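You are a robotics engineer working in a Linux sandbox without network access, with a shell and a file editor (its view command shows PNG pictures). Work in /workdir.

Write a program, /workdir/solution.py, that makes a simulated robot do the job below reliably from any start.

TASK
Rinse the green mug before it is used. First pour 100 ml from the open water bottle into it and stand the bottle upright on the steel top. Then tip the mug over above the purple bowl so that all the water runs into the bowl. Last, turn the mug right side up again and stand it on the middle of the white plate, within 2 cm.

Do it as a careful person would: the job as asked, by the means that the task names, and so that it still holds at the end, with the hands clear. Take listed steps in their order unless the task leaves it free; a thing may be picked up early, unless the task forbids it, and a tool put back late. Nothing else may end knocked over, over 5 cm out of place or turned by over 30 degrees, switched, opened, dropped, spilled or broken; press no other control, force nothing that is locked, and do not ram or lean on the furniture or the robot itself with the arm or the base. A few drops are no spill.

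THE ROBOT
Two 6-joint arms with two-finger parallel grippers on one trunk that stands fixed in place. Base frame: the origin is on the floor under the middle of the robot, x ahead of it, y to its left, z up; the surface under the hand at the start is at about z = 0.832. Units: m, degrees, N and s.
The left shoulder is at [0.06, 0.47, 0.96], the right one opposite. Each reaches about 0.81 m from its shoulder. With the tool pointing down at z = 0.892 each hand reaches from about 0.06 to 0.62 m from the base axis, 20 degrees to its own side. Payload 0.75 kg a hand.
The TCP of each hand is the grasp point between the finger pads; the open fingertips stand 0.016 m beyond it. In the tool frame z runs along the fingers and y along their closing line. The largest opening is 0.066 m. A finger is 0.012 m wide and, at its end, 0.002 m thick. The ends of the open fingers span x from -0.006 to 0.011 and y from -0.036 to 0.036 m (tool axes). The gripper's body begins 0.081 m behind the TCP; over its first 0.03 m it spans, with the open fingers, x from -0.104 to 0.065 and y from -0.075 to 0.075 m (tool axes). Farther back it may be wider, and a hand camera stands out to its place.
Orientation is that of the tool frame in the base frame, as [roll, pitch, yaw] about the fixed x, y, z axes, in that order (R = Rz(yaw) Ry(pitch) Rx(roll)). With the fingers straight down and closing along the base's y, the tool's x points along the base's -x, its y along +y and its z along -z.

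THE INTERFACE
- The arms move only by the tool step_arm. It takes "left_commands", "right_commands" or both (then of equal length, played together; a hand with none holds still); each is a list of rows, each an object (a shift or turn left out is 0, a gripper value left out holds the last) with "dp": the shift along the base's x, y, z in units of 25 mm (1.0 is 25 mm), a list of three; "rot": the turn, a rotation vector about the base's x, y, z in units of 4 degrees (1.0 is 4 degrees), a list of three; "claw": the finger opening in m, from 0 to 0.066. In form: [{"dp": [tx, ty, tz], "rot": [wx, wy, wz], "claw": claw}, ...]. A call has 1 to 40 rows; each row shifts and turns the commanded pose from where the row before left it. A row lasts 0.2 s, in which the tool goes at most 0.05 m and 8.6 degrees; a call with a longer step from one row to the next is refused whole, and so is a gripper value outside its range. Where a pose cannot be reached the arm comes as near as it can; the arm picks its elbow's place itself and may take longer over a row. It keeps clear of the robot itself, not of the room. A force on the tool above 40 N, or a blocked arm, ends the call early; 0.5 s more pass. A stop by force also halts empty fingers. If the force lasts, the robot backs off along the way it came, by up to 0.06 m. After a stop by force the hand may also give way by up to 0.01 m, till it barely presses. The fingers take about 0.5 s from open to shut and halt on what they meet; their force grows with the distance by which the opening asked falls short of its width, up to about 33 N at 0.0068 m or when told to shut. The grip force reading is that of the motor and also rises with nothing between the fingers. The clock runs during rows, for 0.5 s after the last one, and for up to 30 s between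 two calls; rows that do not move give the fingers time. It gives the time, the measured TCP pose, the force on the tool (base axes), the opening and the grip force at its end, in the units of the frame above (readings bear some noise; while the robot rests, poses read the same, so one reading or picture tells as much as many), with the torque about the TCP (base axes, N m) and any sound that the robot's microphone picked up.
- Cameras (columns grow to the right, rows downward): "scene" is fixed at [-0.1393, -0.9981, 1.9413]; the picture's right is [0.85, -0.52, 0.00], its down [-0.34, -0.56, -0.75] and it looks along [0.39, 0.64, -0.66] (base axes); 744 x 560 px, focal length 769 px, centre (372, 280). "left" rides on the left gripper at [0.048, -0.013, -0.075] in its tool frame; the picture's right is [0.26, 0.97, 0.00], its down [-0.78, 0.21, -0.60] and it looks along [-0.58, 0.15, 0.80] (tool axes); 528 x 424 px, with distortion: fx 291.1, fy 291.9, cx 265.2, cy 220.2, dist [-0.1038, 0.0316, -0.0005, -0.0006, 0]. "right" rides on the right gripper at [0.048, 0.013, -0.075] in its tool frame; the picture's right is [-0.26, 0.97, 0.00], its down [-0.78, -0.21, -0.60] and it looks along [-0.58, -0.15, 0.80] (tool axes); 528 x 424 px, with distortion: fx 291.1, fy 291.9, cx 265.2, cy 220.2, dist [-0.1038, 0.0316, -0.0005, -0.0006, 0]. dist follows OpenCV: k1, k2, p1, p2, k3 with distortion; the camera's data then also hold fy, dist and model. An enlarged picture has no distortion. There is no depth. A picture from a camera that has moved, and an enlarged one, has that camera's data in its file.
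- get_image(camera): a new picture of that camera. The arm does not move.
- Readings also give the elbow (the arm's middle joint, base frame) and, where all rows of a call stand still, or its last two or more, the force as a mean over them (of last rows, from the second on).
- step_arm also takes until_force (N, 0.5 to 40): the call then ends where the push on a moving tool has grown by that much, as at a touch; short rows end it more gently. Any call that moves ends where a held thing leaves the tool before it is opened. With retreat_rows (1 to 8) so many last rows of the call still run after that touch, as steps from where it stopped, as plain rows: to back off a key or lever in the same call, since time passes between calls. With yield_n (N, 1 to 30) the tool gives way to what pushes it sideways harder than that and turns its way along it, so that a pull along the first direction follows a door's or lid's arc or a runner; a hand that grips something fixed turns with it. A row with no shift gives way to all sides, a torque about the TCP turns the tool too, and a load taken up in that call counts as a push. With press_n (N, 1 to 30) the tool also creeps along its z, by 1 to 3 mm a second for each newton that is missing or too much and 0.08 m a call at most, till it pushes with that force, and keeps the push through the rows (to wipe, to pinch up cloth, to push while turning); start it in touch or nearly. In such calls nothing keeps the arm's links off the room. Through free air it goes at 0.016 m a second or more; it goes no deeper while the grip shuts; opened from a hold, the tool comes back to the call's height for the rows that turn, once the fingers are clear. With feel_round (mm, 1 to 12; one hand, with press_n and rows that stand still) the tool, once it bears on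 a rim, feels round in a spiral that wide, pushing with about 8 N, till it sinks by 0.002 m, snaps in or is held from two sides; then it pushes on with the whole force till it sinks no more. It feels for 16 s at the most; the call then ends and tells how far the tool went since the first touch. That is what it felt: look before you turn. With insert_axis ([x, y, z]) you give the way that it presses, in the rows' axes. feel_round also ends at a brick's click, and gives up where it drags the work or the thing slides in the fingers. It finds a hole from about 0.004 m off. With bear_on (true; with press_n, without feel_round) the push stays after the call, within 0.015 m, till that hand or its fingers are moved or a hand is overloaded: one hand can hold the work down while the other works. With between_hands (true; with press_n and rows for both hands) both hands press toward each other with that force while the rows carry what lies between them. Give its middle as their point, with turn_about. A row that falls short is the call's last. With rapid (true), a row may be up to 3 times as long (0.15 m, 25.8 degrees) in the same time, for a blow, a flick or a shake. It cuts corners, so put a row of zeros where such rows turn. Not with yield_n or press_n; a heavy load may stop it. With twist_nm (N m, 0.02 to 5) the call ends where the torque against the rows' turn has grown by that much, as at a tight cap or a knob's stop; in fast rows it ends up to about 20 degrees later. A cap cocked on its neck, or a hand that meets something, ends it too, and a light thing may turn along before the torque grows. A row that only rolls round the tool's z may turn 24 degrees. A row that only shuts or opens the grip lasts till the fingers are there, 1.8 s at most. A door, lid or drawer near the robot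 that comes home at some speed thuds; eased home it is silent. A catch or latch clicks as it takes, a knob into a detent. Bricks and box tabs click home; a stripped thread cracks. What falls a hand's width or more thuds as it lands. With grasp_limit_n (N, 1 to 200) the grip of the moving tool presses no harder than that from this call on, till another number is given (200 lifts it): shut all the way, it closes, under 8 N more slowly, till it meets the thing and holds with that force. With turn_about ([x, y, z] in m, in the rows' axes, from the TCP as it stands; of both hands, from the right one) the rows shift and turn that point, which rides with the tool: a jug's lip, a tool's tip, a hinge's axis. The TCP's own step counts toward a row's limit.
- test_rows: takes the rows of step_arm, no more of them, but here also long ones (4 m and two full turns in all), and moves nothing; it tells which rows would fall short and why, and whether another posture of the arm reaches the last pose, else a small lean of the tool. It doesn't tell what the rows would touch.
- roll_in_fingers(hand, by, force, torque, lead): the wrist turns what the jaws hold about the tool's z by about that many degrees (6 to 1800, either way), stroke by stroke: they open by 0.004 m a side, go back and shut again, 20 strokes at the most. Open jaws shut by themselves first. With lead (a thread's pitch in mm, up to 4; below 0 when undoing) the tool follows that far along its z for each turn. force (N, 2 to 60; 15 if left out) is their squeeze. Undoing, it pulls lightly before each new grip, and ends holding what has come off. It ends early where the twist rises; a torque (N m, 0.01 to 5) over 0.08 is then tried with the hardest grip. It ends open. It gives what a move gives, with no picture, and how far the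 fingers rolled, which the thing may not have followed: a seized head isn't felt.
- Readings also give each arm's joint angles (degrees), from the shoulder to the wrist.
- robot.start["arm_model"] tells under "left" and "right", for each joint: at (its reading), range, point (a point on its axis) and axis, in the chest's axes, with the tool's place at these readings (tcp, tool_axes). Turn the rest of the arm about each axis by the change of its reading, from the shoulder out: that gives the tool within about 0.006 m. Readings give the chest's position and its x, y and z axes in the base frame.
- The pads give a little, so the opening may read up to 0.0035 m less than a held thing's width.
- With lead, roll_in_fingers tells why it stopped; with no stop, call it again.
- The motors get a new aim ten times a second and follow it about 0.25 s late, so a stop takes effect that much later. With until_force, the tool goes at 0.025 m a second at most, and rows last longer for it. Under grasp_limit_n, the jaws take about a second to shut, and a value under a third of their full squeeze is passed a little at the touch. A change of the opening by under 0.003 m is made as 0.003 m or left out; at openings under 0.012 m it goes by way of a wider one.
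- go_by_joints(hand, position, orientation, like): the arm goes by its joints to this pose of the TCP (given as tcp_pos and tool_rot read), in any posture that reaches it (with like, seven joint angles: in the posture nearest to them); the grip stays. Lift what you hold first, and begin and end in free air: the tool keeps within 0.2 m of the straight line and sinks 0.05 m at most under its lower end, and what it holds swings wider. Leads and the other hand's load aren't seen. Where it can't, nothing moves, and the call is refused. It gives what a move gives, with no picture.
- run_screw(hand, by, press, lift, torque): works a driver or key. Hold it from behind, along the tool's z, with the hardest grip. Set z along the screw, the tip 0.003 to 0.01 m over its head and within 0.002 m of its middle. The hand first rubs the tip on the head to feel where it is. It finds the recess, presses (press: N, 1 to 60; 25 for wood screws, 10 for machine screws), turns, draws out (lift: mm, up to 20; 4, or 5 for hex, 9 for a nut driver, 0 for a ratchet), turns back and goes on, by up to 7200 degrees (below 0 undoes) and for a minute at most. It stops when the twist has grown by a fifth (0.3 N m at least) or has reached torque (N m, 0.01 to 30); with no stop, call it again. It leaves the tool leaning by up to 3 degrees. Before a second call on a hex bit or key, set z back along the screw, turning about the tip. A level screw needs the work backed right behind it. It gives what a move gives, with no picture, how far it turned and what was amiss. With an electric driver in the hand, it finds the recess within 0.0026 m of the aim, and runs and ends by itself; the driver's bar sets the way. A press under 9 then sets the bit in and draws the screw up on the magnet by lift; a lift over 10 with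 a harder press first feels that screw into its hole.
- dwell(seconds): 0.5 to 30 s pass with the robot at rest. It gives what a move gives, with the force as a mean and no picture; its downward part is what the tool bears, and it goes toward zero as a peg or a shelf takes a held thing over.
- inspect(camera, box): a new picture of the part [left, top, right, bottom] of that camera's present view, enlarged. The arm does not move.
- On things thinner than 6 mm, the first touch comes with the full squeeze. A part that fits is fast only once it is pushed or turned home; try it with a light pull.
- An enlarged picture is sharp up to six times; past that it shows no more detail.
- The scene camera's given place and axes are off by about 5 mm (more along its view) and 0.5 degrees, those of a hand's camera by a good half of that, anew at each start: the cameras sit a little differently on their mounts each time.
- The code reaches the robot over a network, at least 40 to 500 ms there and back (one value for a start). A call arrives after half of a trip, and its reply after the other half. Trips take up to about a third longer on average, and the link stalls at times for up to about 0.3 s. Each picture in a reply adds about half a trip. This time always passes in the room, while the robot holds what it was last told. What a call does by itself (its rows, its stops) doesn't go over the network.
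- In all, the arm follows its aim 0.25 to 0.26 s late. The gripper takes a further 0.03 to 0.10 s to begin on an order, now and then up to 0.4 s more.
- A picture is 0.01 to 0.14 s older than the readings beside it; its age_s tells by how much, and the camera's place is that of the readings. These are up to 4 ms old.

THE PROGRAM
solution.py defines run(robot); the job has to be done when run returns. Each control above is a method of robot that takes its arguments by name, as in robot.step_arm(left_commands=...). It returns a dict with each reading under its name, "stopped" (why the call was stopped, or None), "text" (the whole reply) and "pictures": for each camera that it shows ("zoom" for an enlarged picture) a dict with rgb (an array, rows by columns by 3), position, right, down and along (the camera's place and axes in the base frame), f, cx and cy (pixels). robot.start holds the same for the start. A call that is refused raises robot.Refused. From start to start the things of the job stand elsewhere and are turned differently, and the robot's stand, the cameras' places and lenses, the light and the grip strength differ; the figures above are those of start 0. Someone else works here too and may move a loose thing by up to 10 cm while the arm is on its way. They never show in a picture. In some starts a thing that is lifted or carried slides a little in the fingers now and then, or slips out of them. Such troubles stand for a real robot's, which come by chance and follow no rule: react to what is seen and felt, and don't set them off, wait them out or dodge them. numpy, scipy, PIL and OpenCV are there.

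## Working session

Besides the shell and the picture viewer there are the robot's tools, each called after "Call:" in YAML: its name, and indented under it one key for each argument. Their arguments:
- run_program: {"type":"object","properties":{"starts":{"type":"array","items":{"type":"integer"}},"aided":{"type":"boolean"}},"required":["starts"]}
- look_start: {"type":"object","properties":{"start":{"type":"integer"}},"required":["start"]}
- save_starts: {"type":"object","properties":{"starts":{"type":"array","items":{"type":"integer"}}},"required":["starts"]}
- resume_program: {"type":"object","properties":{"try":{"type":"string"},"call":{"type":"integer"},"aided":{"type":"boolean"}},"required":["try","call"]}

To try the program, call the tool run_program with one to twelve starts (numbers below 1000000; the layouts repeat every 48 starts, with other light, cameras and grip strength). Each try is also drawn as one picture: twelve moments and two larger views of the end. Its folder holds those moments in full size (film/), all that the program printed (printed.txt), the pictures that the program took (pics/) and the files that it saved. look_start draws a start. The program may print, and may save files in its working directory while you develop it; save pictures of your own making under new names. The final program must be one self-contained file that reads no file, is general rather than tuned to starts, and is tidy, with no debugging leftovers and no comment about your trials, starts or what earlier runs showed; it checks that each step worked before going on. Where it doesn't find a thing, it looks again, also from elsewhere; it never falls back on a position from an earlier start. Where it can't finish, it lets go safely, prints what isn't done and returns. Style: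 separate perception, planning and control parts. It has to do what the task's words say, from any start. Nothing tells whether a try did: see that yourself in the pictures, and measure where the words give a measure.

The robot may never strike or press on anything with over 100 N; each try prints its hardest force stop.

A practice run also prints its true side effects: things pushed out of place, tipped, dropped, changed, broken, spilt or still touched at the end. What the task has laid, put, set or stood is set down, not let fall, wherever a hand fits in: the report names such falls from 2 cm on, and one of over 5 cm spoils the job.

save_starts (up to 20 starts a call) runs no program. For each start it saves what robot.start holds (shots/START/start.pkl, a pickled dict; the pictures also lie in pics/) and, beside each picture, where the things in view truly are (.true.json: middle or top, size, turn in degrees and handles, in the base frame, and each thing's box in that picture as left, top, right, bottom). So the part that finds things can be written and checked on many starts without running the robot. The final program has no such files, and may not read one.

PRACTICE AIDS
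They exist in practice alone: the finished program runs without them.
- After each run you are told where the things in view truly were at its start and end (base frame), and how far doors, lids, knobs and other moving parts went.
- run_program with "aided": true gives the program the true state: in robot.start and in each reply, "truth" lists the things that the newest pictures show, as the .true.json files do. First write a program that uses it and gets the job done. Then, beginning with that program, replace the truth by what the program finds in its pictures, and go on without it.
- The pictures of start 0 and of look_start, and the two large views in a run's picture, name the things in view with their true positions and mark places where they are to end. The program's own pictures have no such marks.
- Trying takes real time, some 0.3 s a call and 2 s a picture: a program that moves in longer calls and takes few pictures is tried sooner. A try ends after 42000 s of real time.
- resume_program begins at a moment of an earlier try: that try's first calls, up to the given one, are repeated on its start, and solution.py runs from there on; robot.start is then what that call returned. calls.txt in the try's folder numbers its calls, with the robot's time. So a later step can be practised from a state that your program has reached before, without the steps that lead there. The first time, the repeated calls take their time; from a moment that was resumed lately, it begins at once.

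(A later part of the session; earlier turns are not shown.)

```bash
cd /workdir; cat src/e_find.py src/f_kin.py
```

```text
# ======================================================================================
# Perception: finding things
# ======================================================================================

def lattice(low, high, step):
    axes = [np.arange(a, b + 1e-9, c) for a, b, c in zip(low, high, np.broadcast_to(step, 3))]
    return np.stack(np.meshgrid(*axes, indexing="ij"), axis=-1).reshape(-1, 3)


def contrast_scores(view, contrasts, places, R, stride=1):
    """For each place, how well all of these contrasts show in the picture (1 at best)."""
    towards = (view.camera.p - places) @ R
    towards = unit(towards * [1, 1, 0] + 1e-9)
    frames = np.stack([towards, np.cross(UP, towards), np.broadcast_to(UP, towards.shape)], axis=1) @ R.T
    scores = []
    for contrast in contrasts:
        image = getattr(view, contrast.image)
        inner = view.project(places[:, None] + contrast.inner[::stride] @ frames)
        shown, outside = view.shows(inner), np.median(image[::4, ::4])
        if contrast.outer is not None:
            outer = view.project(places[:, None] + contrast.outer[::stride] @ frames)
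            shown, outside = shown & view.shows(outer), view.sample(image, outer)
        fall = (view.sample(image, inner) - outside) / contrast.strength
        merit = 0.9 * np.clip(fall, -1, 1) + 0.033 * np.clip(fall, -3, 3)
        scores.append(np.sum(merit * shown, axis=1) / np.maximum(shown.sum(axis=1), 0.7 * shown.shape[1]))
    return np.exp(np.mean(np.log(np.maximum(scores, 0.01)), axis=0))


def candidates(view, shape, places, R=np.eye(3), count=8, least=0.25):
    """The likeliest distinct poses of a thing among these places, best first."""
    uv = view.project(places + R[:, 2] * shape.height)
    margin = 0.3 * view.size * (shape.radius > 0.1)
    places = places[np.all((uv > -margin) & (uv < view.size + margin), axis=1)]
    if len(places) == 0:
        return []
    looks = shape.contrasts()
    places = np.concatenate([places[np.argsort(-contrast_scores(view, look, places, R, stride=3))[:1200]] for look in looks])
    scores, found = np.max([contrast_scores(view, look, places, R) for look in looks], axis=0), []
    while len(found) < count and scores.max() > least:
        best = places[np.argmax(scores)]
        found.append(Pose(R, best))
        found[-1].score = scores.max()  #DBG
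        scores = np.where(np.linalg.norm(places - best, axis=1) < 0.05, 0.0, scores)
    return found


def refine(view, shape, pose, shift, turn, pivot=None):
    """Fit a thing's pose to its edges. `shift` and `turn` are the leeway along and about its axes."""
    pivot = pose(shape.height * UP) if pivot is None else pivot

    def pose_at(x):
        return pose.turned(pose.R @ x[3:], pivot).shifted(pose.R @ x[:3])

    def edges_at(x):
        return shape.edges(view, pose_at(x))

    scale = view.pixels_per_metre(pose(shape.height * UP))
    widest = np.clip(1.6 * shape.grid[0] * scale, 4.0, 60.0)
    sigma = [*np.broadcast_to(shift, 3), *(turn if np.ndim(turn) else (turn, turn, 6.0))]
    fit = fit_edges(view, edges_at, np.zeros(6), sigma, np.geomspace(widest, 3.0, 5), noise=max(0.6, 0.00025 * scale))
    return Fit(pose_at(fit.value), fit.support, fit.spread)


def at_height(view, shape, pose, z):
    """The pose slid along the line of sight until the thing's foot is at this height."""
    ray = pose(shape.height * UP) - view.camera.p
    return pose.shifted(ray * (z - pose.p[2]) / ray[2])


FINGER_CORNERS = np.array([[0.0157, 0.0124, -0.015], [0.0094, 0.0002, 0.0148],     # outward of the pad's face
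                           [-0.0007, 0.0, 0.0147], [-0.0074, 0.0, -0.020]])


def finger_hulls(width):
    """Points in the tool frame whose hulls cover what the two fingers hide."""
    outline = np.array([[0.0125, -0.002, 0.018], [-0.003, -0.002, 0.018], [0.0125, 0.004, 0.018], [0.029, 0.030, -0.05],
                        [0.021, -0.002, -0.03], [-0.016, -0.002, -0.05], [-0.016, 0.03, -0.05]])
    return [(outline + [0, width / 2, 0]) * [1, side, 1] for side in (-1, 1)]


MUG_HULLS = [np.concatenate([circle(0.0415, height, np.arange(0.0, 360.0, 15.0)) for height in (0.0, Mug.height)]),
             lattice([0.035, -0.025, 0.015], [0.081, 0.025, 0.09], [0.046, 0.05, 0.075])]      # body, and room for the handle


def mount_error(view, width):
    """How far a hand's camera sits from its given place, judged by the fingers in its picture.

    `view` is in the tool frame.
    """
    def edges_at(error):
        edges = []
        for side in (-1, 1):
            corners = (FINGER_CORNERS + [0, width / 2, 0]) * [1, side, 1] - error
            for a, b, shares, outward in ((1, 0, np.linspace(0.12, 1, 16), [0, 0, 1]), (1, 2, np.linspace(0.2, 0.8, 5), [0, -side, 0]),
                                          (2, 3, np.linspace(0.1, 1, 16), [0, -side, 0])):
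                line = corners[a] + shares[:, None] * (corners[b] - corners[a])
                edges.append(Edge(line, line + 0.002 * np.array(outward), view.dark, 0.35))
        return edges

    fit = fit_edges(view, edges_at, np.zeros(3), [0.0025] * 3, (20, 12, 6, 3), noise=0.8)
    print("mount", fit.value * 1e3, fit.support)  #DBG
    return fit.value if fit.support > 0.5 else np.zeros(3)


def handle_yaw(view, mug):
    """The mug's pose turned so that its x lies along the handle, seen from above; or None."""
    turns = np.arange(0.0, 360.0, 2.0)
    line = Mug.handle[1:5]

    def greenness(side):
        points = np.stack([mug((line + [0, side, 0]) @ rot_z(turn).T) for turn in turns])
        uv = view.project(points)
        return np.where(view.shows(uv), np.clip(view.sample(view.green, uv) / 0.4, 0.0, 1.3), 0.0).mean(axis=1)

    scores = (greenness(-0.003) + greenness(0.003) - greenness(-0.012) - greenness(0.012)) / 2
    print("    handle score", scores.max().round(2))  #DBG
    return Pose(mug.R @ rot_z(turns[np.argmax(scores)]), mug.p) if scores.max() > 0.35 else None


def bottle_from_aside(view, expected, reach):
    """Where the bottle stands, by the bearing and the width of its ring in an undistorted picture
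    taken from about the ring's height; or None."""
    yellow = (view.yellow > np.median(view.yellow) + 0.4).astype(np.uint8)
    _, labels, stats, _ = cv2.connectedComponentsWithStats(cv2.morphologyEx(yellow, cv2.MORPH_OPEN, np.ones((3, 3))))
    ahead = azimuth_of(expected.p - view.camera.p)
    for label in 1 + np.argsort(-stats[1:, cv2.CC_STAT_AREA])[:6]:
        pixels = np.argwhere(labels == label)[:, ::-1] + 0.5
        rays = np.column_stack([(pixels - view.centre) / view.focal, np.ones(len(pixels))]) @ view.camera.R.T @ rot_z(ahead)
        right, left = np.percentile(np.degrees(np.arctan2(rays[:, 1], rays[:, 0])), [0.2, 99.8])
        distance = Bottle.ring_radius / np.sin(np.radians(max(left - right, 0.5) / 2))
        rise = np.median(rays[:, 2] / np.hypot(rays[:, 0], rays[:, 1])) * (distance - 0.8 * Bottle.ring_radius)
        guess = Pose(p=view.camera.p + distance * heading(ahead + (left + right) / 2) + rise * UP - Bottle.ring)
        if np.linalg.norm(guess.p - expected.p) < reach + 0.03:
            fit = refine(view, Bottle, guess, 0.01, 4.0)
            print("  aside", guess.p, fit.value(Bottle.ring) - Bottle.ring, round(fit.support, 2))  #DBG
            place = fit.value(Bottle.ring) - Bottle.ring
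            if fit.support > 0.42 and np.linalg.norm(place - expected.p) < reach:
                return Pose(p=place)
    return None


def levelled(pose, pivot):
    """The pose of a standing thing, its seeming tilt taken for an error in the hand's orientation."""
    upright = pose.turned(np.degrees(np.cross(pose.axis, UP)), pivot)
    return standing(upright.p, upright.yaw, upright.p[2])


def gripped_rim(view, tool, in_hand):
    """How the mug's rim shows, in the tool frame, when it has just been gripped."""
    return tool.inverse() @ refine(view, MugRim, tool @ in_hand, (0.0015, 0.0015, 0.003), 2.0, pivot=tool.p).value


def mug_slide(view, tool, rim):
    """The motion, in the tool frame, that the mug has made between the pads since its rim showed so; or None."""
    mug = tool @ rim
    fits = [refine(view, MugRim, mug.shifted(-slide * mug.axis), (0.0005, 0.0005, 0.03), 1.0, pivot=tool.p)
            for slide in (0.0, 0.008, 0.018, 0.032)]
    best = max(fits, key=lambda fit: fit.support - 8.0 * fit.value.gap(mug)[0] - 0.02 * fit.value.gap(mug)[1])
    print("  held", [round(f.support, 2) for f in fits], round(best.support, 2), to_rotvec(mug.R.T @ best.value.R).round(1), (1e3 * (mug.inverse()(tool.p) - best.value.inverse()(tool.p))).round(1))  #DBG
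    draw(view, MugRim.edges(view, best.value), "held")  #DBG
    return tool.inverse() @ best.value @ rim.inverse() if best.support > 0.35 else None


LABEL_HEIGHTS = np.arange(0.040, 0.122, 0.0005)


def label_pattern(view, bottle):
    """The level edges of the green print on a bottle at this pose, unrolled; a row for each height."""
    near = azimuth_of(bottle.inverse()(view.camera.p)) + np.linspace(-48.0, 48.0, 64)
    uv = view.project(bottle(np.stack([circle(Bottle.radius, height, near) for height in LABEL_HEIGHTS])))
    edges = np.gradient(cv2.GaussianBlur(view.sample(view.green, uv), (0, 0), 1.5), axis=0) * view.shows(uv)
    return np.tanh(edges / 0.03)


def label_drop(first, now):
    """How far the pattern `now` lies below the pattern `first`; or None if they do not match."""
    def correlation(a, b):
        return cv2.matchTemplate(np.pad(a, ((8, 90), (8, 8))).astype(np.float32), b.astype(np.float32), cv2.TM_CCORR)

    ones = np.ones_like(first)
    match = correlation(first, now) / np.sqrt(np.maximum(correlation(first ** 2, ones) * correlation(ones, now ** 2), 1.0))
    row = np.argmax(match.max(axis=1))
    print("  label", (row - 8) / 2, round(float(match.max()), 2), round(float(match[abs(np.arange(99) - row) > 6].max()), 2))  #DBG
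    return (row - 8) * (LABEL_HEIGHTS[1] - LABEL_HEIGHTS[0]) if match.max() > 0.35 else None


class WaterGauge:
    """Finds the water's edge on the mug's far wall, where a blue tint ends that a first picture lacks."""
    HEIGHTS = np.arange(-0.002, 0.075, 0.00025)

    def __init__(self, view, mug):
        far = azimuth_of(mug.inverse()(view.camera.p)) + np.linspace(140.0, 220.0, 60)
        self.wall = mug(np.stack([circle(Mug.inner_radius(height), height, far) for height in self.HEIGHTS]))
        self.first = self.tint(view)

    def tint(self, view):
        return view.sample(view.blue, view.project(self.wall))

    def millilitres(self, view):
        """What the mug holds, or None if no new edge shows."""
        profile = np.median(self.tint(view) - self.first, axis=1)
        means = np.convolve(profile, np.full(12, 1 / 12), "valid")          # over 3 mm
        below, above = means[:-20], means[20:]                              # 2 mm are left between
        best = int(np.argmax(below - above))
        step = below[best] - above[best]
        shares = np.clip((profile[best + 8:best + 24] - above[best]) / max(step, 1e-6), 0.0, 1.0)
        level = np.interp(best + 7.5 + shares.sum(), np.arange(len(profile)), self.HEIGHTS)
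        self.step, self.level = step, level  #DBG
        return Mug.millilitres(level) if step > 0.035 and level > Mug.floor_height - 0.002 else None


# ======================================================================================
# Planning: kinematics and clearance
# ======================================================================================

FINGERTIP = np.array([0.004, 0.0, 0.015])        # midway between the fingers' ends, in the tool frame


class Trouble(Exception):
    """A step did not work out."""


class Linkage:
    """Kinematics and rough body of one arm."""
    UPPER_ARM, FOREARM, HAND, ELBOW_OFFSET = 0.3059, 0.300, 0.1997, 11.31
    LOW = np.array([-175.0, -104.0, 2.0, -175.0, -105.0, -175.0])
    HIGH = np.array([175.0, 70.0, 178.0, 175.0, 126.0, 175.0])

    def __init__(self, side):
        self.sign = 1.0 if side == "right" else -1.0
        self.shoulder = np.array([0.06, -0.47 * self.sign, 0.96])
        self.camera = np.array([0.048, 0.013 * self.sign, -0.075])
        self.longest_lever = 0.58 if side == "right" else 0.69     # at which the shoulder raises bottle or mug
        self.spare_reach = 0.025 if side == "right" else 0.014
        self.outstretched = 0.56 if side == "right" else 0.51      # span at which friction under load nears a force stop
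        self.hand_balls = np.array(                                # x, y, z, radius in the tool frame
            [[0.003, side * 0.034, 0.008, 0.008] for side in (-1, 1)]
            + [[0.004, side * 0.040, -0.018, 0.013] for side in (-1, 1)]
            + [[0.000, side * 0.045, -0.055, 0.021] for side in (-1, 1)]
            + [[0.000, y, -0.100, 0.022] for y in (-0.056, -0.02, 0.02, 0.056)]
            + [[0.047, 0.013 * self.sign, -0.090, 0.022], [-0.082, 0.0, -0.112, 0.031], [-0.045, 0.0, -0.12, 0.02],
               [0.0, 0.0, -0.135, 0.036], [0.0, 0.0, -0.17, 0.036]])

    def chain(self, q):
        """Elbow, wrist and tool pose at these joint angles."""
        base = rot_z(self.sign * q[0])
        elbow = self.shoulder + base @ rot_y(q[1] + self.ELBOW_OFFSET)[:, 2] * self.UPPER_ARM
        forearm = base @ rot_y(q[1] + q[2])
        wrist = elbow + forearm[:, 2] * self.FOREARM
        R = forearm @ rot_z(self.sign * q[3]) @ rot_y(q[4]) @ rot_z(self.sign * q[5])
        return elbow, wrist, Pose(R, wrist + self.HAND * R[:, 2])

    def tool(self, q):
        return self.chain(q)[2]

    def span(self, tool):
        """Distance from shoulder to wrist at this tool pose."""
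        return np.linalg.norm(tool.p - self.HAND * tool.axis - self.shoulder)

    def hoisted(self, tool, rise):
        """The tool pose raised by the shoulder alone, with its orientation kept."""
        reach = tool.p - self.HAND * tool.axis - self.shoulder
        height = reach[2] + rise
        outward = np.sqrt(max(reach @ reach - height ** 2, 0.01))
        return tool.shifted(outward * heading(azimuth_of(reach)) + height * UP - reach)

    def postures(self, tool):
        """The two joint vectors that give this tool pose, whatever their limits; none if too far."""
        reach = tool.p - self.HAND * tool.axis - self.shoulder
        span, a, b = np.linalg.norm(reach), self.UPPER_ARM, self.FOREARM
        if not 0.05 < span < a + b - 1e-4:
            return []
        azimuth = azimuth_of(reach)
        lean = np.degrees(np.arccos(reach[2] / span) - np.arccos((a * a + span * span - b * b) / (2 * a * span)))
        bend = 180.0 - np.degrees(np.arccos((a * a + b * b - span * span) / (2 * a * b)))
        M = (rot_z(azimuth) @ rot_y(lean + bend)).T @ tool.R
        return [np.array([self.sign * azimuth, lean - self.ELBOW_OFFSET, bend + self.ELBOW_OFFSET,
                          self.sign * azimuth_of(flip * M[:, 2]), flip * np.degrees(np.arccos(np.clip(M[2, 2], -1, 1))),
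                          self.sign * azimuth_of(flip * M[2, :] * [-1, 1, 0])]) for flip in (1, -1)]

    def span_at(self, q):
        return (self.UPPER_ARM + self.FOREARM) * np.cos(np.radians(q[2] - self.ELBOW_OFFSET) / 2)

    def slack(self, q):
        """Degrees left to the nearest joint limit; an ample spare reach counts as ten."""
        reach = (0.603 - self.span_at(q)) / self.spare_reach * 10.0
        return min(np.min(q - self.LOW), np.min(self.HIGH - q), reach, 160.0 - q[2])

    def lever(self, q):
        """How far from the shoulder the weight of arm and load acts."""
        _, wrist, tool = self.chain(q)
        return level_distance(self.shoulder, wrist + 0.35 * (tool.p - wrist))

    def track(self, start, tools):
        """Joint vectors that follow these tool poses from `start` on, or None where they can't."""
        path = [start]
        for tool in tools:
            options = [path[-1] + wrap(q - path[-1]) for q in self.postures(tool)]
            q = min(options, key=lambda q: np.abs(q - path[-1]).sum(), default=None)
            if q is None or self.slack(q) < min(0.0, self.slack(start)) - 0.5 or np.abs(q - path[-1]).max() > 40.0:
                return None
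            path.append(q)
        return path[1:]

    def balls(self, q):
        """The arm as balls: rows of x, y, z, radius."""
        elbow, wrist, tool = self.chain(q)
        links = np.concatenate([np.linspace(self.shoulder, elbow, 5)[2:], np.linspace(elbow, wrist, 7)[1:]])
        return np.concatenate([np.column_stack([links, np.full(len(links), 0.04)]), placed(self.hand_balls, tool)])


def placed(balls, pose):
    return np.column_stack([pose(balls[:, :3]), balls[:, 3]])


def lathe(profile):
    """Balls that line a round thing, from rows of (radius, height)."""
    points = np.concatenate([circle(radius - 0.006, height, np.arange(0.0, 360.0, 45.0)) for radius, height in profile])
    return np.column_stack([points, np.full(len(points), 0.007)])


BODIES = {Mug: lathe([(0.037, 0.007), (0.038, 0.05), (0.039, 0.088)]),
          Bottle: lathe([(0.032, 0.007), (0.032, 0.07), (0.032, 0.135), (0.023, 0.16), (0.015, 0.185), (0.015, 0.206)])}

POSTS = {Mug: [(0.0, 0.0, 0.039, 0.095), (0.06, 0.0, 0.018, 0.085)],      # upright cylinders: x, y, radius, height
         Bottle: [(0.0, 0.0, 0.032, 0.16), (0.0, 0.0, 0.02, 0.213)],
         Plate: [(x, y, 0.015, 0.025) for x, y, _ in circle(0.12, 0.0, np.arange(0.0, 360.0, 15.0))],
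         Bowl: [(0.0, 0.0, 0.1, 0.04)] + [(x, y, 0.016, 0.095) for x, y, _ in circle(0.11, 0.0, np.arange(0.0, 360.0, 12.0))],
         Lid: [(0.0, 0.0, 0.016, 0.013)]}


class Room:
    """What a moving arm has to keep clear of."""
    WALL_X = 0.89
    TAP = np.array([0.76, -0.72, 0.16, 1.19])                      # x, y, radius, z of its top

    def __init__(self, things, other_arm=None):
        self.things, self.other_arm = things, other_arm
        self.posts = np.array([self.TAP] + [[*pose([x, y, 0.0])[:2], radius, pose.p[2] + height] for shape, pose in things.items()
                                            for x, y, radius, height in POSTS[shape]])

    @property
    def front_x(self):
        """From here on the top is surely flat: far enough from the robot, or behind where things stand."""
        return min([0.28] + [pose.p[0] - min(shape.radius, 0.11) + 0.03 for shape, pose in self.things.items()])

    def having(self, shape, pose):
        return Room({**self.things, shape: pose}, self.other_arm)

    def without(self, *shapes):
        return Room({shape: pose for shape, pose in self.things.items() if shape not in shapes}, self.other_arm)

    def vacancy(self, place):
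        """Level distance from this place to the nearest thing's outline."""
        return min(level_distance(place, pose.p) - shape.radius for shape, pose in self.things.items())

    def clearance(self, balls, with_top=True, with_wall=True):
        points, radii = balls[:, :3], balls[:, 3]
        aside = np.linalg.norm(points[:, None, :2] - self.posts[:, :2], axis=2) - self.posts[:, 2]
        above = points[:, None, 2] - self.posts[:, 3]
        outside = np.hypot(np.maximum(aside, 0), np.maximum(above, 0)) + np.minimum(np.maximum(aside, above), 0)
        gaps = [outside.min(axis=1)]
        if with_wall:
            gaps.append(self.WALL_X - points[:, 0])
        if with_top:
            gaps.append(points[:, 2] - TOP_Z)
        if self.other_arm is not None:
            apart = np.linalg.norm(points[:, None] - self.other_arm[:, :3], axis=2) - self.other_arm[:, 3]
            gaps.append(apart.min(axis=1) - 0.02)
        return float(np.min(np.array(gaps) - radii))


def glide(*poses, step=0.02, turn=6.0):
    """Closely spaced poses along straight lines through these; the first is left out."""
    path = []
    for a, b in zip(poses, poses[1:]):
        distance, angle = a.gap(b)
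        count = int(np.ceil(max(distance / step, angle / turn, 1e-6)))
        path += [a.toward(b, k / count) for k in range(1, count + 1)]
    return path


def joint_line(*postures, step=6.0):
    path = []
    for a, b in zip(postures, postures[1:]):
        path += list(np.linspace(a, b, int(np.max(np.abs(b - a) / step)) + 2)[1:])
    return path


def in_stairs(linkage, start, path):
    """The path with shoulder and elbow taking turns wherever they would work against each other in
    an outstretched arm, as their friction would add up to a force stop. The raising joint goes first,
    and the other one always goes along a little."""
    stairs, climbing = [start], False
    for before, q in zip([start, *path], [*path, None]):
        opposed = (q is not None and np.prod((q - before)[1:3]) < 0.0
                   and max(linkage.span_at(q), linkage.span_at(before)) > linkage.outstretched)
        if climbing and (not opposed or abs(before[2] - stairs[-1][2]) > 12.0):
            corner = (stairs[-1] + before) / 2
            rise = np.abs(before - stairs[-1])[1:3] / 2
            rise += rise[::-1] * [0.1, 0.5]
            corner += [0.0, -rise[0], -rise[1], 0.0, rise.sum() * np.cos(np.radians(corner[3])), 0.0]
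            stairs += joint_line(stairs[-1], corner, before, step=np.array([2.0, 2.0, 3.0, 6.0, 6.0, 7.0]))
        climbing = opposed
        if q is not None and not opposed:
            stairs.append(q)
    return stairs[1:]


def free_route(linkage, room, start, goal, margin=0.04):
    """Postures between which an empty arm swings from `start` to `goal`, or None."""
    def raised(q, by):
        return q - [0.0, by, 0.3 * by, 0.0, 0.0, 0.0]

    gaps = [room.clearance(linkage.balls(q)) for q in (start, goal)]
    needed = min(margin, min(gaps) - 0.005)
    detours = [[raised(start, by), raised(goal, by), goal] for by in (12.0, 25.0, 40.0)]
    for route in [[goal], *detours] if gaps[0] > 0.015 else [*detours, [goal]]:
        if all(linkage.slack(q) > -0.5 + min(0.0, linkage.slack(start)) and room.clearance(linkage.balls(q)) > needed
               for q in joint_line(start, *route)):
            return route
    return None


def pointing(azimuth, pitch, camera_above):
    """Tool orientation with the fingers towards `azimuth`, `pitch` below level, closing level."""
    return rot_z(azimuth) @ rot_y(90.0 + pitch) @ rot_z(180.0 if camera_above else 0.0)


def gazing(linkage, target, azimuth, elevation, distance, above_fingers=0.0):
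    """Tool pose whose camera sees `target` between the fingertips, or some degrees above them."""
    R = pointing(azimuth, elevation - 26.0 + above_fingers, camera_above=True)
    sight = R @ rot_y(above_fingers) @ unit(FINGERTIP - linkage.camera)
    return Pose(R, target - distance * sight - R @ linkage.camera)
```

```bash
cd /workdir; cat src/g_plan.py
```

```text
# ======================================================================================
# Planning: the moves of the job
# ======================================================================================

Trial = namedtuple("Trial", "ease postures")
Trial.__doc__ = """How much room a path leaves to joint limits and things (1: ample), and its postures."""
IMPOSSIBLE = Trial(-1.0, None)

PINCH_DEPTH = 0.056                              # how far the fingers reach down the mug's wall
BOTTLE_GRIP_HEIGHT, BOTTLE_LIFT = 0.102, 0.07
BOTTLE_APPROACH = ((0.15, 0.19), (0.07, 0.212), (0.0, 0.228), (0.0, BOTTLE_GRIP_HEIGHT))   # short of the axis, height
POUR_TILTS = np.arange(0.0, 111.0, 10.0)
TIP_TILTS = np.arange(0.0, 151.0, 10.0)
LEANING, BRIMMING = 3, 6                         # indices: a safe tilt, and that at which 100 ml reach the lip
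EASY_SPAN, LONGEST_SPAN = 0.565, 0.592           # from shoulder to wrist
MOST_OFF = 0.085                                 # how far from the bowl's middle the water may start to run
PLATE_SIDE = 0.032                               # how far off the plate's middle a mug still stands flat


def try_path(linkage, room, tools, start=None, load=None, lifted=0):
    """Try a path through these tool poses, from `start` or else from the better posture.

    `load` is what the hand holds, as balls in the tool frame. It needs room from the pose
    with the index `lifted` on; up to there it only rises from where it stands.
    """
    tools, laden = ([poses[0]] + glide(*poses, step=0.035, turn=11.0) for poses in (tools, tools[lifted:]))
    best = IMPOSSIBLE
    for first in linkage.postures(tools[0]) if start is None else [start]:
        path = linkage.track(first, tools) if start is not None or linkage.slack(first) > 0 else None
        if path is None:
            continue
        gap = min(room.clearance(linkage.balls(q)) for q in path)
        ease = min(gap / 0.028, min(map(linkage.slack, path)) / 10.0, min(abs(q[4]) for q in path) / 15.0)
        if load is not None:
            ease = min(ease, min(room.clearance(placed(load, tool), with_top=False) for tool in laden) / 0.028,
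                       (linkage.longest_lever - max(map(linkage.lever, path))) / 0.05)
        best = max(best, Trial(ease, path), key=lambda trial: trial.ease)
    return best


def first_good(options, what, ample=0.95, least=0.3):
    """The plan of the first of these (ease, plan) pairs with ample room, else the roomiest that will do."""
    best = (least, None)
    for option in options:
        best = max(best, option, key=lambda pair: pair[0])
        if best[0] >= ample:
            break
    print("    plan", what, round(best[0], 2))  #DBG
    if best[1] is None:
        raise Trouble(f"found no way to {what}")
    return best[1]


def bearing(linkage, place):
    return azimuth_of(place - linkage.shoulder)


def lifted_clear(room, tool, balls, gap):
    """The tool pose raised until these balls, given in its frame, clear everything by `gap`."""
    for _ in range(40):
        if room.clearance(placed(balls, tool)) >= gap:
            break
        tool = tool.shifted(0.005 * UP)
    return tool


def vacant_shift(room, place, radius):
    """The least level shift that takes a round thing at this place clear of the others."""
    shifts = lattice([-0.1, -0.1, 0.0], [0.1, 0.1, 0.0], 0.01)
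    return min((shift for shift in shifts if room.vacancy(place + shift) > radius + 0.012
                and shift[0] > min(-0.001, room.front_x + radius - place[0])), key=np.linalg.norm, default=np.zeros(3))


def load_of(shape, in_hand):
    return placed(BODIES[shape], in_hand)


def gaze_options(linkage, room, target, elevation, distance, turns, above_fingers=0.0):
    for turn in turns:
        tool = gazing(linkage, target, bearing(linkage, target) + turn, elevation, distance, above_fingers)
        trial = try_path(linkage, room, [tool])
        yield min(trial.ease, (0.592 - linkage.span(tool)) / 0.02), trial.postures and trial.postures[0]


def lookout_options(linkage, room, target):
    """Postures, higher than any of the things, from which a hand's camera surveys the top."""
    for elevation, distance in ((72.0, 0.46), (60.0, 0.50)):
        yield from gaze_options(linkage, room, target, elevation, distance, (0.0, 25.0, -25.0), above_fingers=6.0)


def overhead_options(linkage, room):
    """Postures from which a hand's camera looks down on the mug, as steeply as the arm reaches."""
    for elevation in (76.0, 64.0, 52.0):
        yield from gaze_options(linkage, room, room.things[Mug](0.09 * UP), elevation, 0.27, (35.0, 60.0, 20.0, -35.0, 0.0), 9.0)


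def wall_grasps(linkage, mug):
    """Tool poses, in the mug's frame, that pinch its wall from above, clear of the handle.
    Those on the shoulder's side come first."""
    for offset in (0.0, 35.0, -35.0, 70.0, -70.0, 115.0, -115.0, 180.0):
        angle = wrap(bearing(linkage, mug.p) + 180.0 + offset - mug.yaw)
        for camera_side in (90.0, -90.0) if abs(angle) >= 55.0 else ():
            R = pointing(angle + camera_side, 90.0, camera_above=True)
            yield Pose(R, circle(0.0365, Mug.height - PINCH_DEPTH, angle) - R @ FINGERTIP)


def reaching(linkage, tool, pivot, spans=(0.572, 0.586)):
    """The tool pose, leant about `pivot` towards the shoulder as far as the arm's length demands.
    The arm is stretched from the first span to the second only as the lean grows large."""
    for lean in np.arange(0.0, 55.0, 0.5):
        if linkage.span(tool) <= np.interp(lean, [8.0, 20.0], spans):
            break
        tool = tool.turned(0.5 * heading(bearing(linkage, pivot) - 90.0), pivot)
    return tool


def drawn_in(linkage, tool):
    """The tool pose, leant so that the arm is bent enough to swing freely."""
    return reaching(linkage, tool, tool(FINGERTIP), spans=(EASY_SPAN, EASY_SPAN))


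def holding(linkage, mug, grasp):
    """Tool pose that holds the mug at this pose; far out, the mug has to lean on the edge of its foot."""
    return reaching(linkage, mug @ grasp, mug.p - Mug.foot_radius * heading(bearing(linkage, mug.p)))


def way_off_mug(linkage, mug, in_hand):
    """Tool poses that draw the open fingers out of the mug and go on to where all of it shows."""
    tool = mug @ in_hand.inverse()
    above, aside = tool @ Pose(p=[0.0, 0.0, -PINCH_DEPTH - 0.022]), tool @ Pose(p=[0.045, 0.0, -PINCH_DEPTH - 0.075])
    return [reaching(linkage, above, above(FINGERTIP)), drawn_in(linkage, aside)]


def mug_approach(linkage, mug, grasp):
    tool = mug @ grasp
    return [*way_off_mug(linkage, mug, grasp.inverse())[::-1], reaching(linkage, tool, tool(-0.013 * UP))]


def mug_leaving(linkage, mug, grasp):
    return [holding(linkage, mug, grasp), *way_off_mug(linkage, mug, grasp.inverse())]


def lean_ease(tool):
    return (tool.tilt - 135.0) / 36.0


def sweep(linkage, tool, goal):
    """Tool poses on to `goal` that turn the downward hand the way round which its wrist allows."""
    start, end = (bearing(linkage, pose.p) + (pose.yaw - bearing(linkage, pose.p)) % 360.0 for pose in (tool, goal))
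    path = []
    for share in (0.25, 0.5, 0.75):
        pose = tool.toward(goal.turned((start - end) * UP, goal.p), share)
        path.append(reaching(linkage, pose.turned(share * (end - start) * UP, pose.p), pose.p))
    return path + [goal]


def carry_path(linkage, mug, grasp, goal, height):
    """Tool poses that carry the mug, its foot at least at this height, from its pose to the tool pose `goal`."""
    raised = holding(linkage, standing(mug.p, mug.yaw, max(mug.p[2], height)), grasp)
    return [raised, *sweep(linkage, raised, goal)]


def mug_take_options(linkage, room, mug):
    """Ways to take the mug: first posture and grasp."""
    for grasp in wall_grasps(linkage, mug):
        tools = mug_approach(linkage, mug, grasp)
        trial = try_path(linkage, room.without(Mug), tools)
        yield min(trial.ease, lean_ease(tools[-1])), trial.postures and (trial.postures[0], grasp)


def mug_move_options(linkage, room, mug, goal):
    """Ways to take the mug and stand it at `goal`: first posture, grasp and lift."""
    for grasp in wall_grasps(linkage, goal):
        for lift in (0.065, 0.135):
            leaving = mug_leaving(linkage, goal, grasp)
            hover = linkage.hoisted(leaving[0], lift)
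            tools = mug_approach(linkage, mug, grasp) + carry_path(linkage, mug, grasp, hover, TOP_Z + lift) + leaving
            trial = try_path(linkage, room.without(Mug), tools, load=load_of(Mug, grasp.inverse()), lifted=3)
            yield min(trial.ease, lean_ease(tools[2]), lean_ease(leaving[0])), trial.postures and (trial.postures[0], grasp, lift)


def tip_postures(linkage, room, base, lip, load, least_rise):
    """Postures that tilt the load in the arm's plane, each as low over the bowl as the rest of the way
    allows. Above the posture `base` it is mainly the shoulder that lowers it, below that the elbow."""
    lip_heights = room.things[Bowl].p[2] + Bowl.height + np.interp(TIP_TILTS, [0.0, 40.0, 60.0], [0.135, 0.11, 0.03])
    path, rise = [], least_rise
    for tilt, lip_height in zip(TIP_TILTS[::-1], lip_heights[::-1]):
        for rise in np.arange(rise, 45.1, 0.5):
            shoulder, elbow = (rise, min(0.25 * rise, 2.0)) if rise > 0.0 else (0.0, 2.0 * rise)
            q = base + [0.0, -shoulder, -elbow, 0.0, shoulder + elbow - tilt, 0.0]
            tool = linkage.tool(q)
            balls = np.concatenate([linkage.balls(q), placed(load, tool)])
            if tool(lip)[2] > lip_height and room.clearance(balls, with_wall=False) > 0.025:
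                break
        path.insert(0, q)
    return path


Tipping = namedtuple("Tipping", "forth back off")
Tipping.__doc__ = """A posture for each of the tipping tilts on the way forth, the same for the way back with
the arm drawn in, and how far from the bowl's middle the water starts to run."""


def plan_tipping(linkage, room, grasp):
    """Turn the held mug over towards the shoulder, the pinched side going up and the foot clear of the wall."""
    lip = grasp.inverse()(circle(Mug.radius, Mug.height, azimuth_of(grasp.p) + 180.0))
    load, middle = load_of(Mug, grasp.inverse()), room.things[Bowl]((Bowl.height + 0.035) * UP)
    ahead = bearing(linkage, middle)
    upright, brimming = (pointing(ahead, 90.0 - tilt, camera_above=True) @ rot_z(90.0 * np.sign(lip[1]))
                         for tilt in TIP_TILTS[[0, BRIMMING]])
    best, fair = (middle - short * heading(ahead) - brimming @ (lip + linkage.HAND * UP) - linkage.shoulder
                  for short in (0.025, 0.048))

    def postures_at(span, least_rise):
        reach = np.sqrt(span ** 2 - best[2] ** 2) * heading(ahead) + (best[2] - linkage.HAND) * UP
        base = linkage.postures(Pose(upright, linkage.shoulder + reach))[0]
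        return tip_postures(linkage, room.without(Mug), base, lip, load, least_rise)

    widest = min(np.clip(EASY_SPAN, np.linalg.norm(fair), np.linalg.norm(best)), LONGEST_SPAN)
    for span in widest - np.arange(0.0, 0.1, 0.004):
        far = postures_at(span, -8.0)
        if max(placed(load, linkage.tool(q))[:, 0].max() for q in far) < Room.WALL_X - 0.028:
            break
    near = postures_at(min(span, EASY_SPAN), 0.0)
    return Tipping(near[:LEANING + 1] + far[LEANING + 1:], near, np.linalg.norm(linkage.tool(far[BRIMMING])(lip) - middle))


def bowl_overlook(linkage, tipping):
    """Tool pose from which the hand's camera sees the bowl beside the held mug."""
    return linkage.hoisted(linkage.tool(tipping.back[2]), 0.08)


def tip_options(linkage, room, before, grasp, start=None):
    """The way on from the tool poses `before` to where the held mug can be tipped over the bowl."""
    tipping = plan_tipping(linkage, room, grasp)
    way = carry_path(linkage, before[-1] @ grasp.inverse(), grasp, bowl_overlook(linkage, tipping), TOP_Z + Bowl.height + 0.04)
    trial = try_path(linkage, room.without(Mug), before + way, start, load_of(Mug, grasp.inverse()), len(before))
    yield min(trial.ease, (MOST_OFF + 0.01 - tipping.off) / 0.03), trial.postures and (trial.postures[0], way)


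def set_down_options(linkage, room, start, grasp, place, height):
    """Ways to bring the held mug, level at first, to `height` over this place, and to leave it there."""
    room, tool, load = room.without(Mug), linkage.tool(start), load_of(Mug, grasp.inverse())
    held = tool @ grasp.inverse()
    for turn in (0.0, 25.0, -25.0, 60.0, -60.0, 120.0, -120.0):
        mug = standing(place, bearing(linkage, place) + 180.0 + turn - azimuth_of(grasp.p), place[2])
        leaving = mug_leaving(linkage, mug, grasp)
        high, hover = (linkage.hoisted(leaving[0], rise) for rise in (np.clip(held.p[2] - place[2], height, 0.15), height))
        way = [*sweep(linkage, tool, high), hover]
        trial = try_path(linkage, room, [tool, *way], start, load)
        if trial.postures:
            ease = min(trial.ease, try_path(linkage, room, [hover, *leaving], trial.postures[-1]).ease, lean_ease(leaving[0]))
            yield ease, (way, mug.yaw)


def bottle_grasp(azimuth, short=0.0, height=BOTTLE_GRIP_HEIGHT):
    return Pose(pointing(azimuth, 0.0, camera_above=False), height * UP - short * heading(azimuth))


def bottle_approach(bottle, azimuth):
    """Tool poses that come up to the bottle's neck and slide down over its shoulder to the grasp."""
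    return [standing(bottle.p, z=bottle.p[2]) @ bottle_grasp(azimuth, *stage) for stage in BOTTLE_APPROACH]


def way_off_bottle(bottle, in_hand):
    """Tool poses that draw the open fingers off the bottle and to where its neck shows."""
    tool = bottle @ in_hand.inverse()
    return [tool.shifted(-0.03 * tool.axis + 0.01 * UP), bottle_approach(bottle, bottle.yaw)[0]]


def pour_pose(mug, ahead, tilt, lip_height):
    """Pose of the bottle as it leans to the left of `ahead`, its mouth nearing the mug's middle."""
    towards = heading(ahead + 90.0)
    R = from_rotvec(-tilt * heading(ahead)) @ rot_z(ahead)
    short = 0.012 + 0.13 * max(0.0, 1.0 - tilt / 50.0)
    return Pose(R, mug.p - short * towards + lip_height * UP - R @ [0.0, Bottle.mouth_radius, Bottle.height])


def lip_heights(linkage, room, ahead):
    """For each of the pouring tilts, how high the bottle's lip has to be for all to stay clear.

    The hand keeps its height while the water runs: an outstretched arm rises only by jerks."""
    grasp, mug = bottle_grasp(0.0), room.things[Mug]
    balls = np.concatenate([linkage.hand_balls, load_of(Bottle, grasp.inverse())])
    heights = []
    for tilt in POUR_TILTS:
        lowest = Mug.height + 0.028 + (Bottle.height - BOTTLE_GRIP_HEIGHT) * max(np.cos(np.radians(tilt)), -0.05)
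        tool = pour_pose(mug, ahead, tilt, lowest) @ grasp
        gap = np.interp(tilt, [40.0, 60.0], [0.045, 0.028])
        rise = max(lifted_clear(room.without(Mug), tool, balls, gap).p[2], lifted_clear(room, tool, balls, 0.018).p[2])
        heights.append(lowest + rise - tool.p[2])
    return np.maximum.accumulate(heights[::-1])[::-1]


Pour = namedtuple("Pour", "ahead lip_heights")


def pour_options(linkage, room, before=(), start=None):
    """Ways to go on from the tool poses `before` and pour from the held bottle into the mug."""
    room, mug, grasp = room.without(Bottle), room.things[Mug], bottle_grasp(0.0)
    for turn in (-10.0, -25.0, 5.0, -40.0, 20.0):
        ahead = bearing(linkage, mug.p) + turn
        pour = Pour(ahead, lip_heights(linkage, room, ahead))
        tools = [pour_pose(mug, ahead, *pair) @ grasp for pair in zip(POUR_TILTS, pour.lip_heights)]
        trial = try_path(linkage, room.without(Mug), [*before, *tools], start, load_of(Bottle, grasp.inverse()))
        yield trial.ease, trial.postures and (trial.postures[0], pour)


def bottle_options(linkage, room):
    """Ways to take the bottle so that it can be poured: first posture and azimuth of the fingers."""
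    bottle = room.things[Bottle]
    for turn in (30.0, 45.0, 60.0, 75.0, 90.0, 105.0, 15.0, 0.0, -30.0, -60.0):
        azimuth = bearing(linkage, bottle.p) + turn
        tools = bottle_approach(bottle, azimuth)
        tools.append(tools[-1].shifted(BOTTLE_LIFT * UP))
        if try_path(linkage, room.without(Bottle), tools).ease > 0.3:
            ease, plan = max(pour_options(linkage, room, tools), key=lambda pair: pair[0])
            yield ease, plan and (plan[0], azimuth)


def watch_options(linkage, room):
    """Postures from which a hand's camera sees into the mug while it is filled."""
    rim = room.things[Mug](Mug.height * UP)
    return gaze_options(linkage, room, rim, 60.0, 0.29, (35.0, 25.0, 50.0, -30.0, 65.0, -50.0), above_fingers=-15.0)


def witness_options(linkage, room, target):
    """Postures from which a free hand's camera sees the other hand bring the mug to `target`."""
    for elevation, distance in ((58.0, 0.42), (48.0, 0.50), (42.0, 0.60)):
        yield from gaze_options(linkage, room, target, elevation, distance, (0.0, 20.0, -20.0), above_fingers=-12.0)


def rinse_options(linkage, room, mug):
    """Ways to take the filled mug so that it can be emptied: first posture and grasp."""
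    for take_ease, take in mug_take_options(linkage, room, mug):
        if take_ease > 0.3:
            for ease, plan in tip_options(linkage, room, mug_approach(linkage, mug, take[1]), take[1]):
                yield min(ease, take_ease), plan and (plan[0], take[1])


def best_ease(options, enough=0.95):
    best = -1.0
    for ease, _ in options:
        best = max(best, ease)
        if best >= enough:
            break
    return best


def filling_ease(left, right, room, mug):
    """How well the mug can be filled, watched and taken up again at this pose, in the left arm's room."""
    room = room.having(Mug, mug)
    steps = (pour_options(right, Room(room.things)), watch_options(left, room), mug_take_options(left, room, mug))
    if any(best_ease(options, 0.3) < 0.3 for options in steps):
        return -1.0
    return best_ease(bottle_options(right, Room(room.things)))


def free_places(left, right, room):
    """Places on the top between the things, the handiest first, each with the gap round the mug there."""
    mug, others = room.things[Mug], room.without(Mug)
    centres = np.array([pose.p for pose in room.things.values()])
    places = lattice([room.front_x + Mug.radius, centres[:, 1].min(), TOP_Z], [*centres[:, :2].max(axis=0), TOP_Z], 0.015)
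    gaps = np.array([others.vacancy(place) - Mug.radius for place in places])

    def distances(point):
        return np.linalg.norm((places - point)[:, :2], axis=1)

    cost = (0.3 * distances(mug.p) + 3.0 * np.maximum(0.06 - gaps, 0.0)
            + 5.0 * np.maximum(distances(right.shoulder) - 0.66, 0.0) + 2.0 * np.maximum(distances(left.shoulder) - 0.61, 0.0)
            + 2.0 * np.maximum(0.24 - distances(room.things[Bottle].p), 0.0))
    cost[gaps < 0.04] = np.inf
    for _ in range(8):
        if np.isinf(cost.min()):
            return
        best = np.argmin(cost)
        cost[distances(places[best]) < 0.04] = np.inf
        yield places[best], gaps[best]


def filling_options(left, right, room):
    """Poses at which the mug can be filled. Where the plate takes up all that both arms
    reach with a load, the side of the plate's well has to serve."""
    plate = room.things[Plate].p
    on_plate = [(plate + circle(PLATE_SIDE, Plate.well_height, bearing(right, plate) + turn), 0.04) for turn in (180.0, 120.0)]
    for place, gap in [*free_places(left, right, room), *on_plate]:
        for turn in (75.0, -75.0):
            goal = standing(place, bearing(left, place) + 180.0 + turn, place[2])
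            ease = min(best_ease(mug_move_options(left, room, room.things[Mug], goal)), gap / 0.05)
            if ease > 0.3:
                yield min(ease, filling_ease(left, right, room, goal)), goal
                break
```

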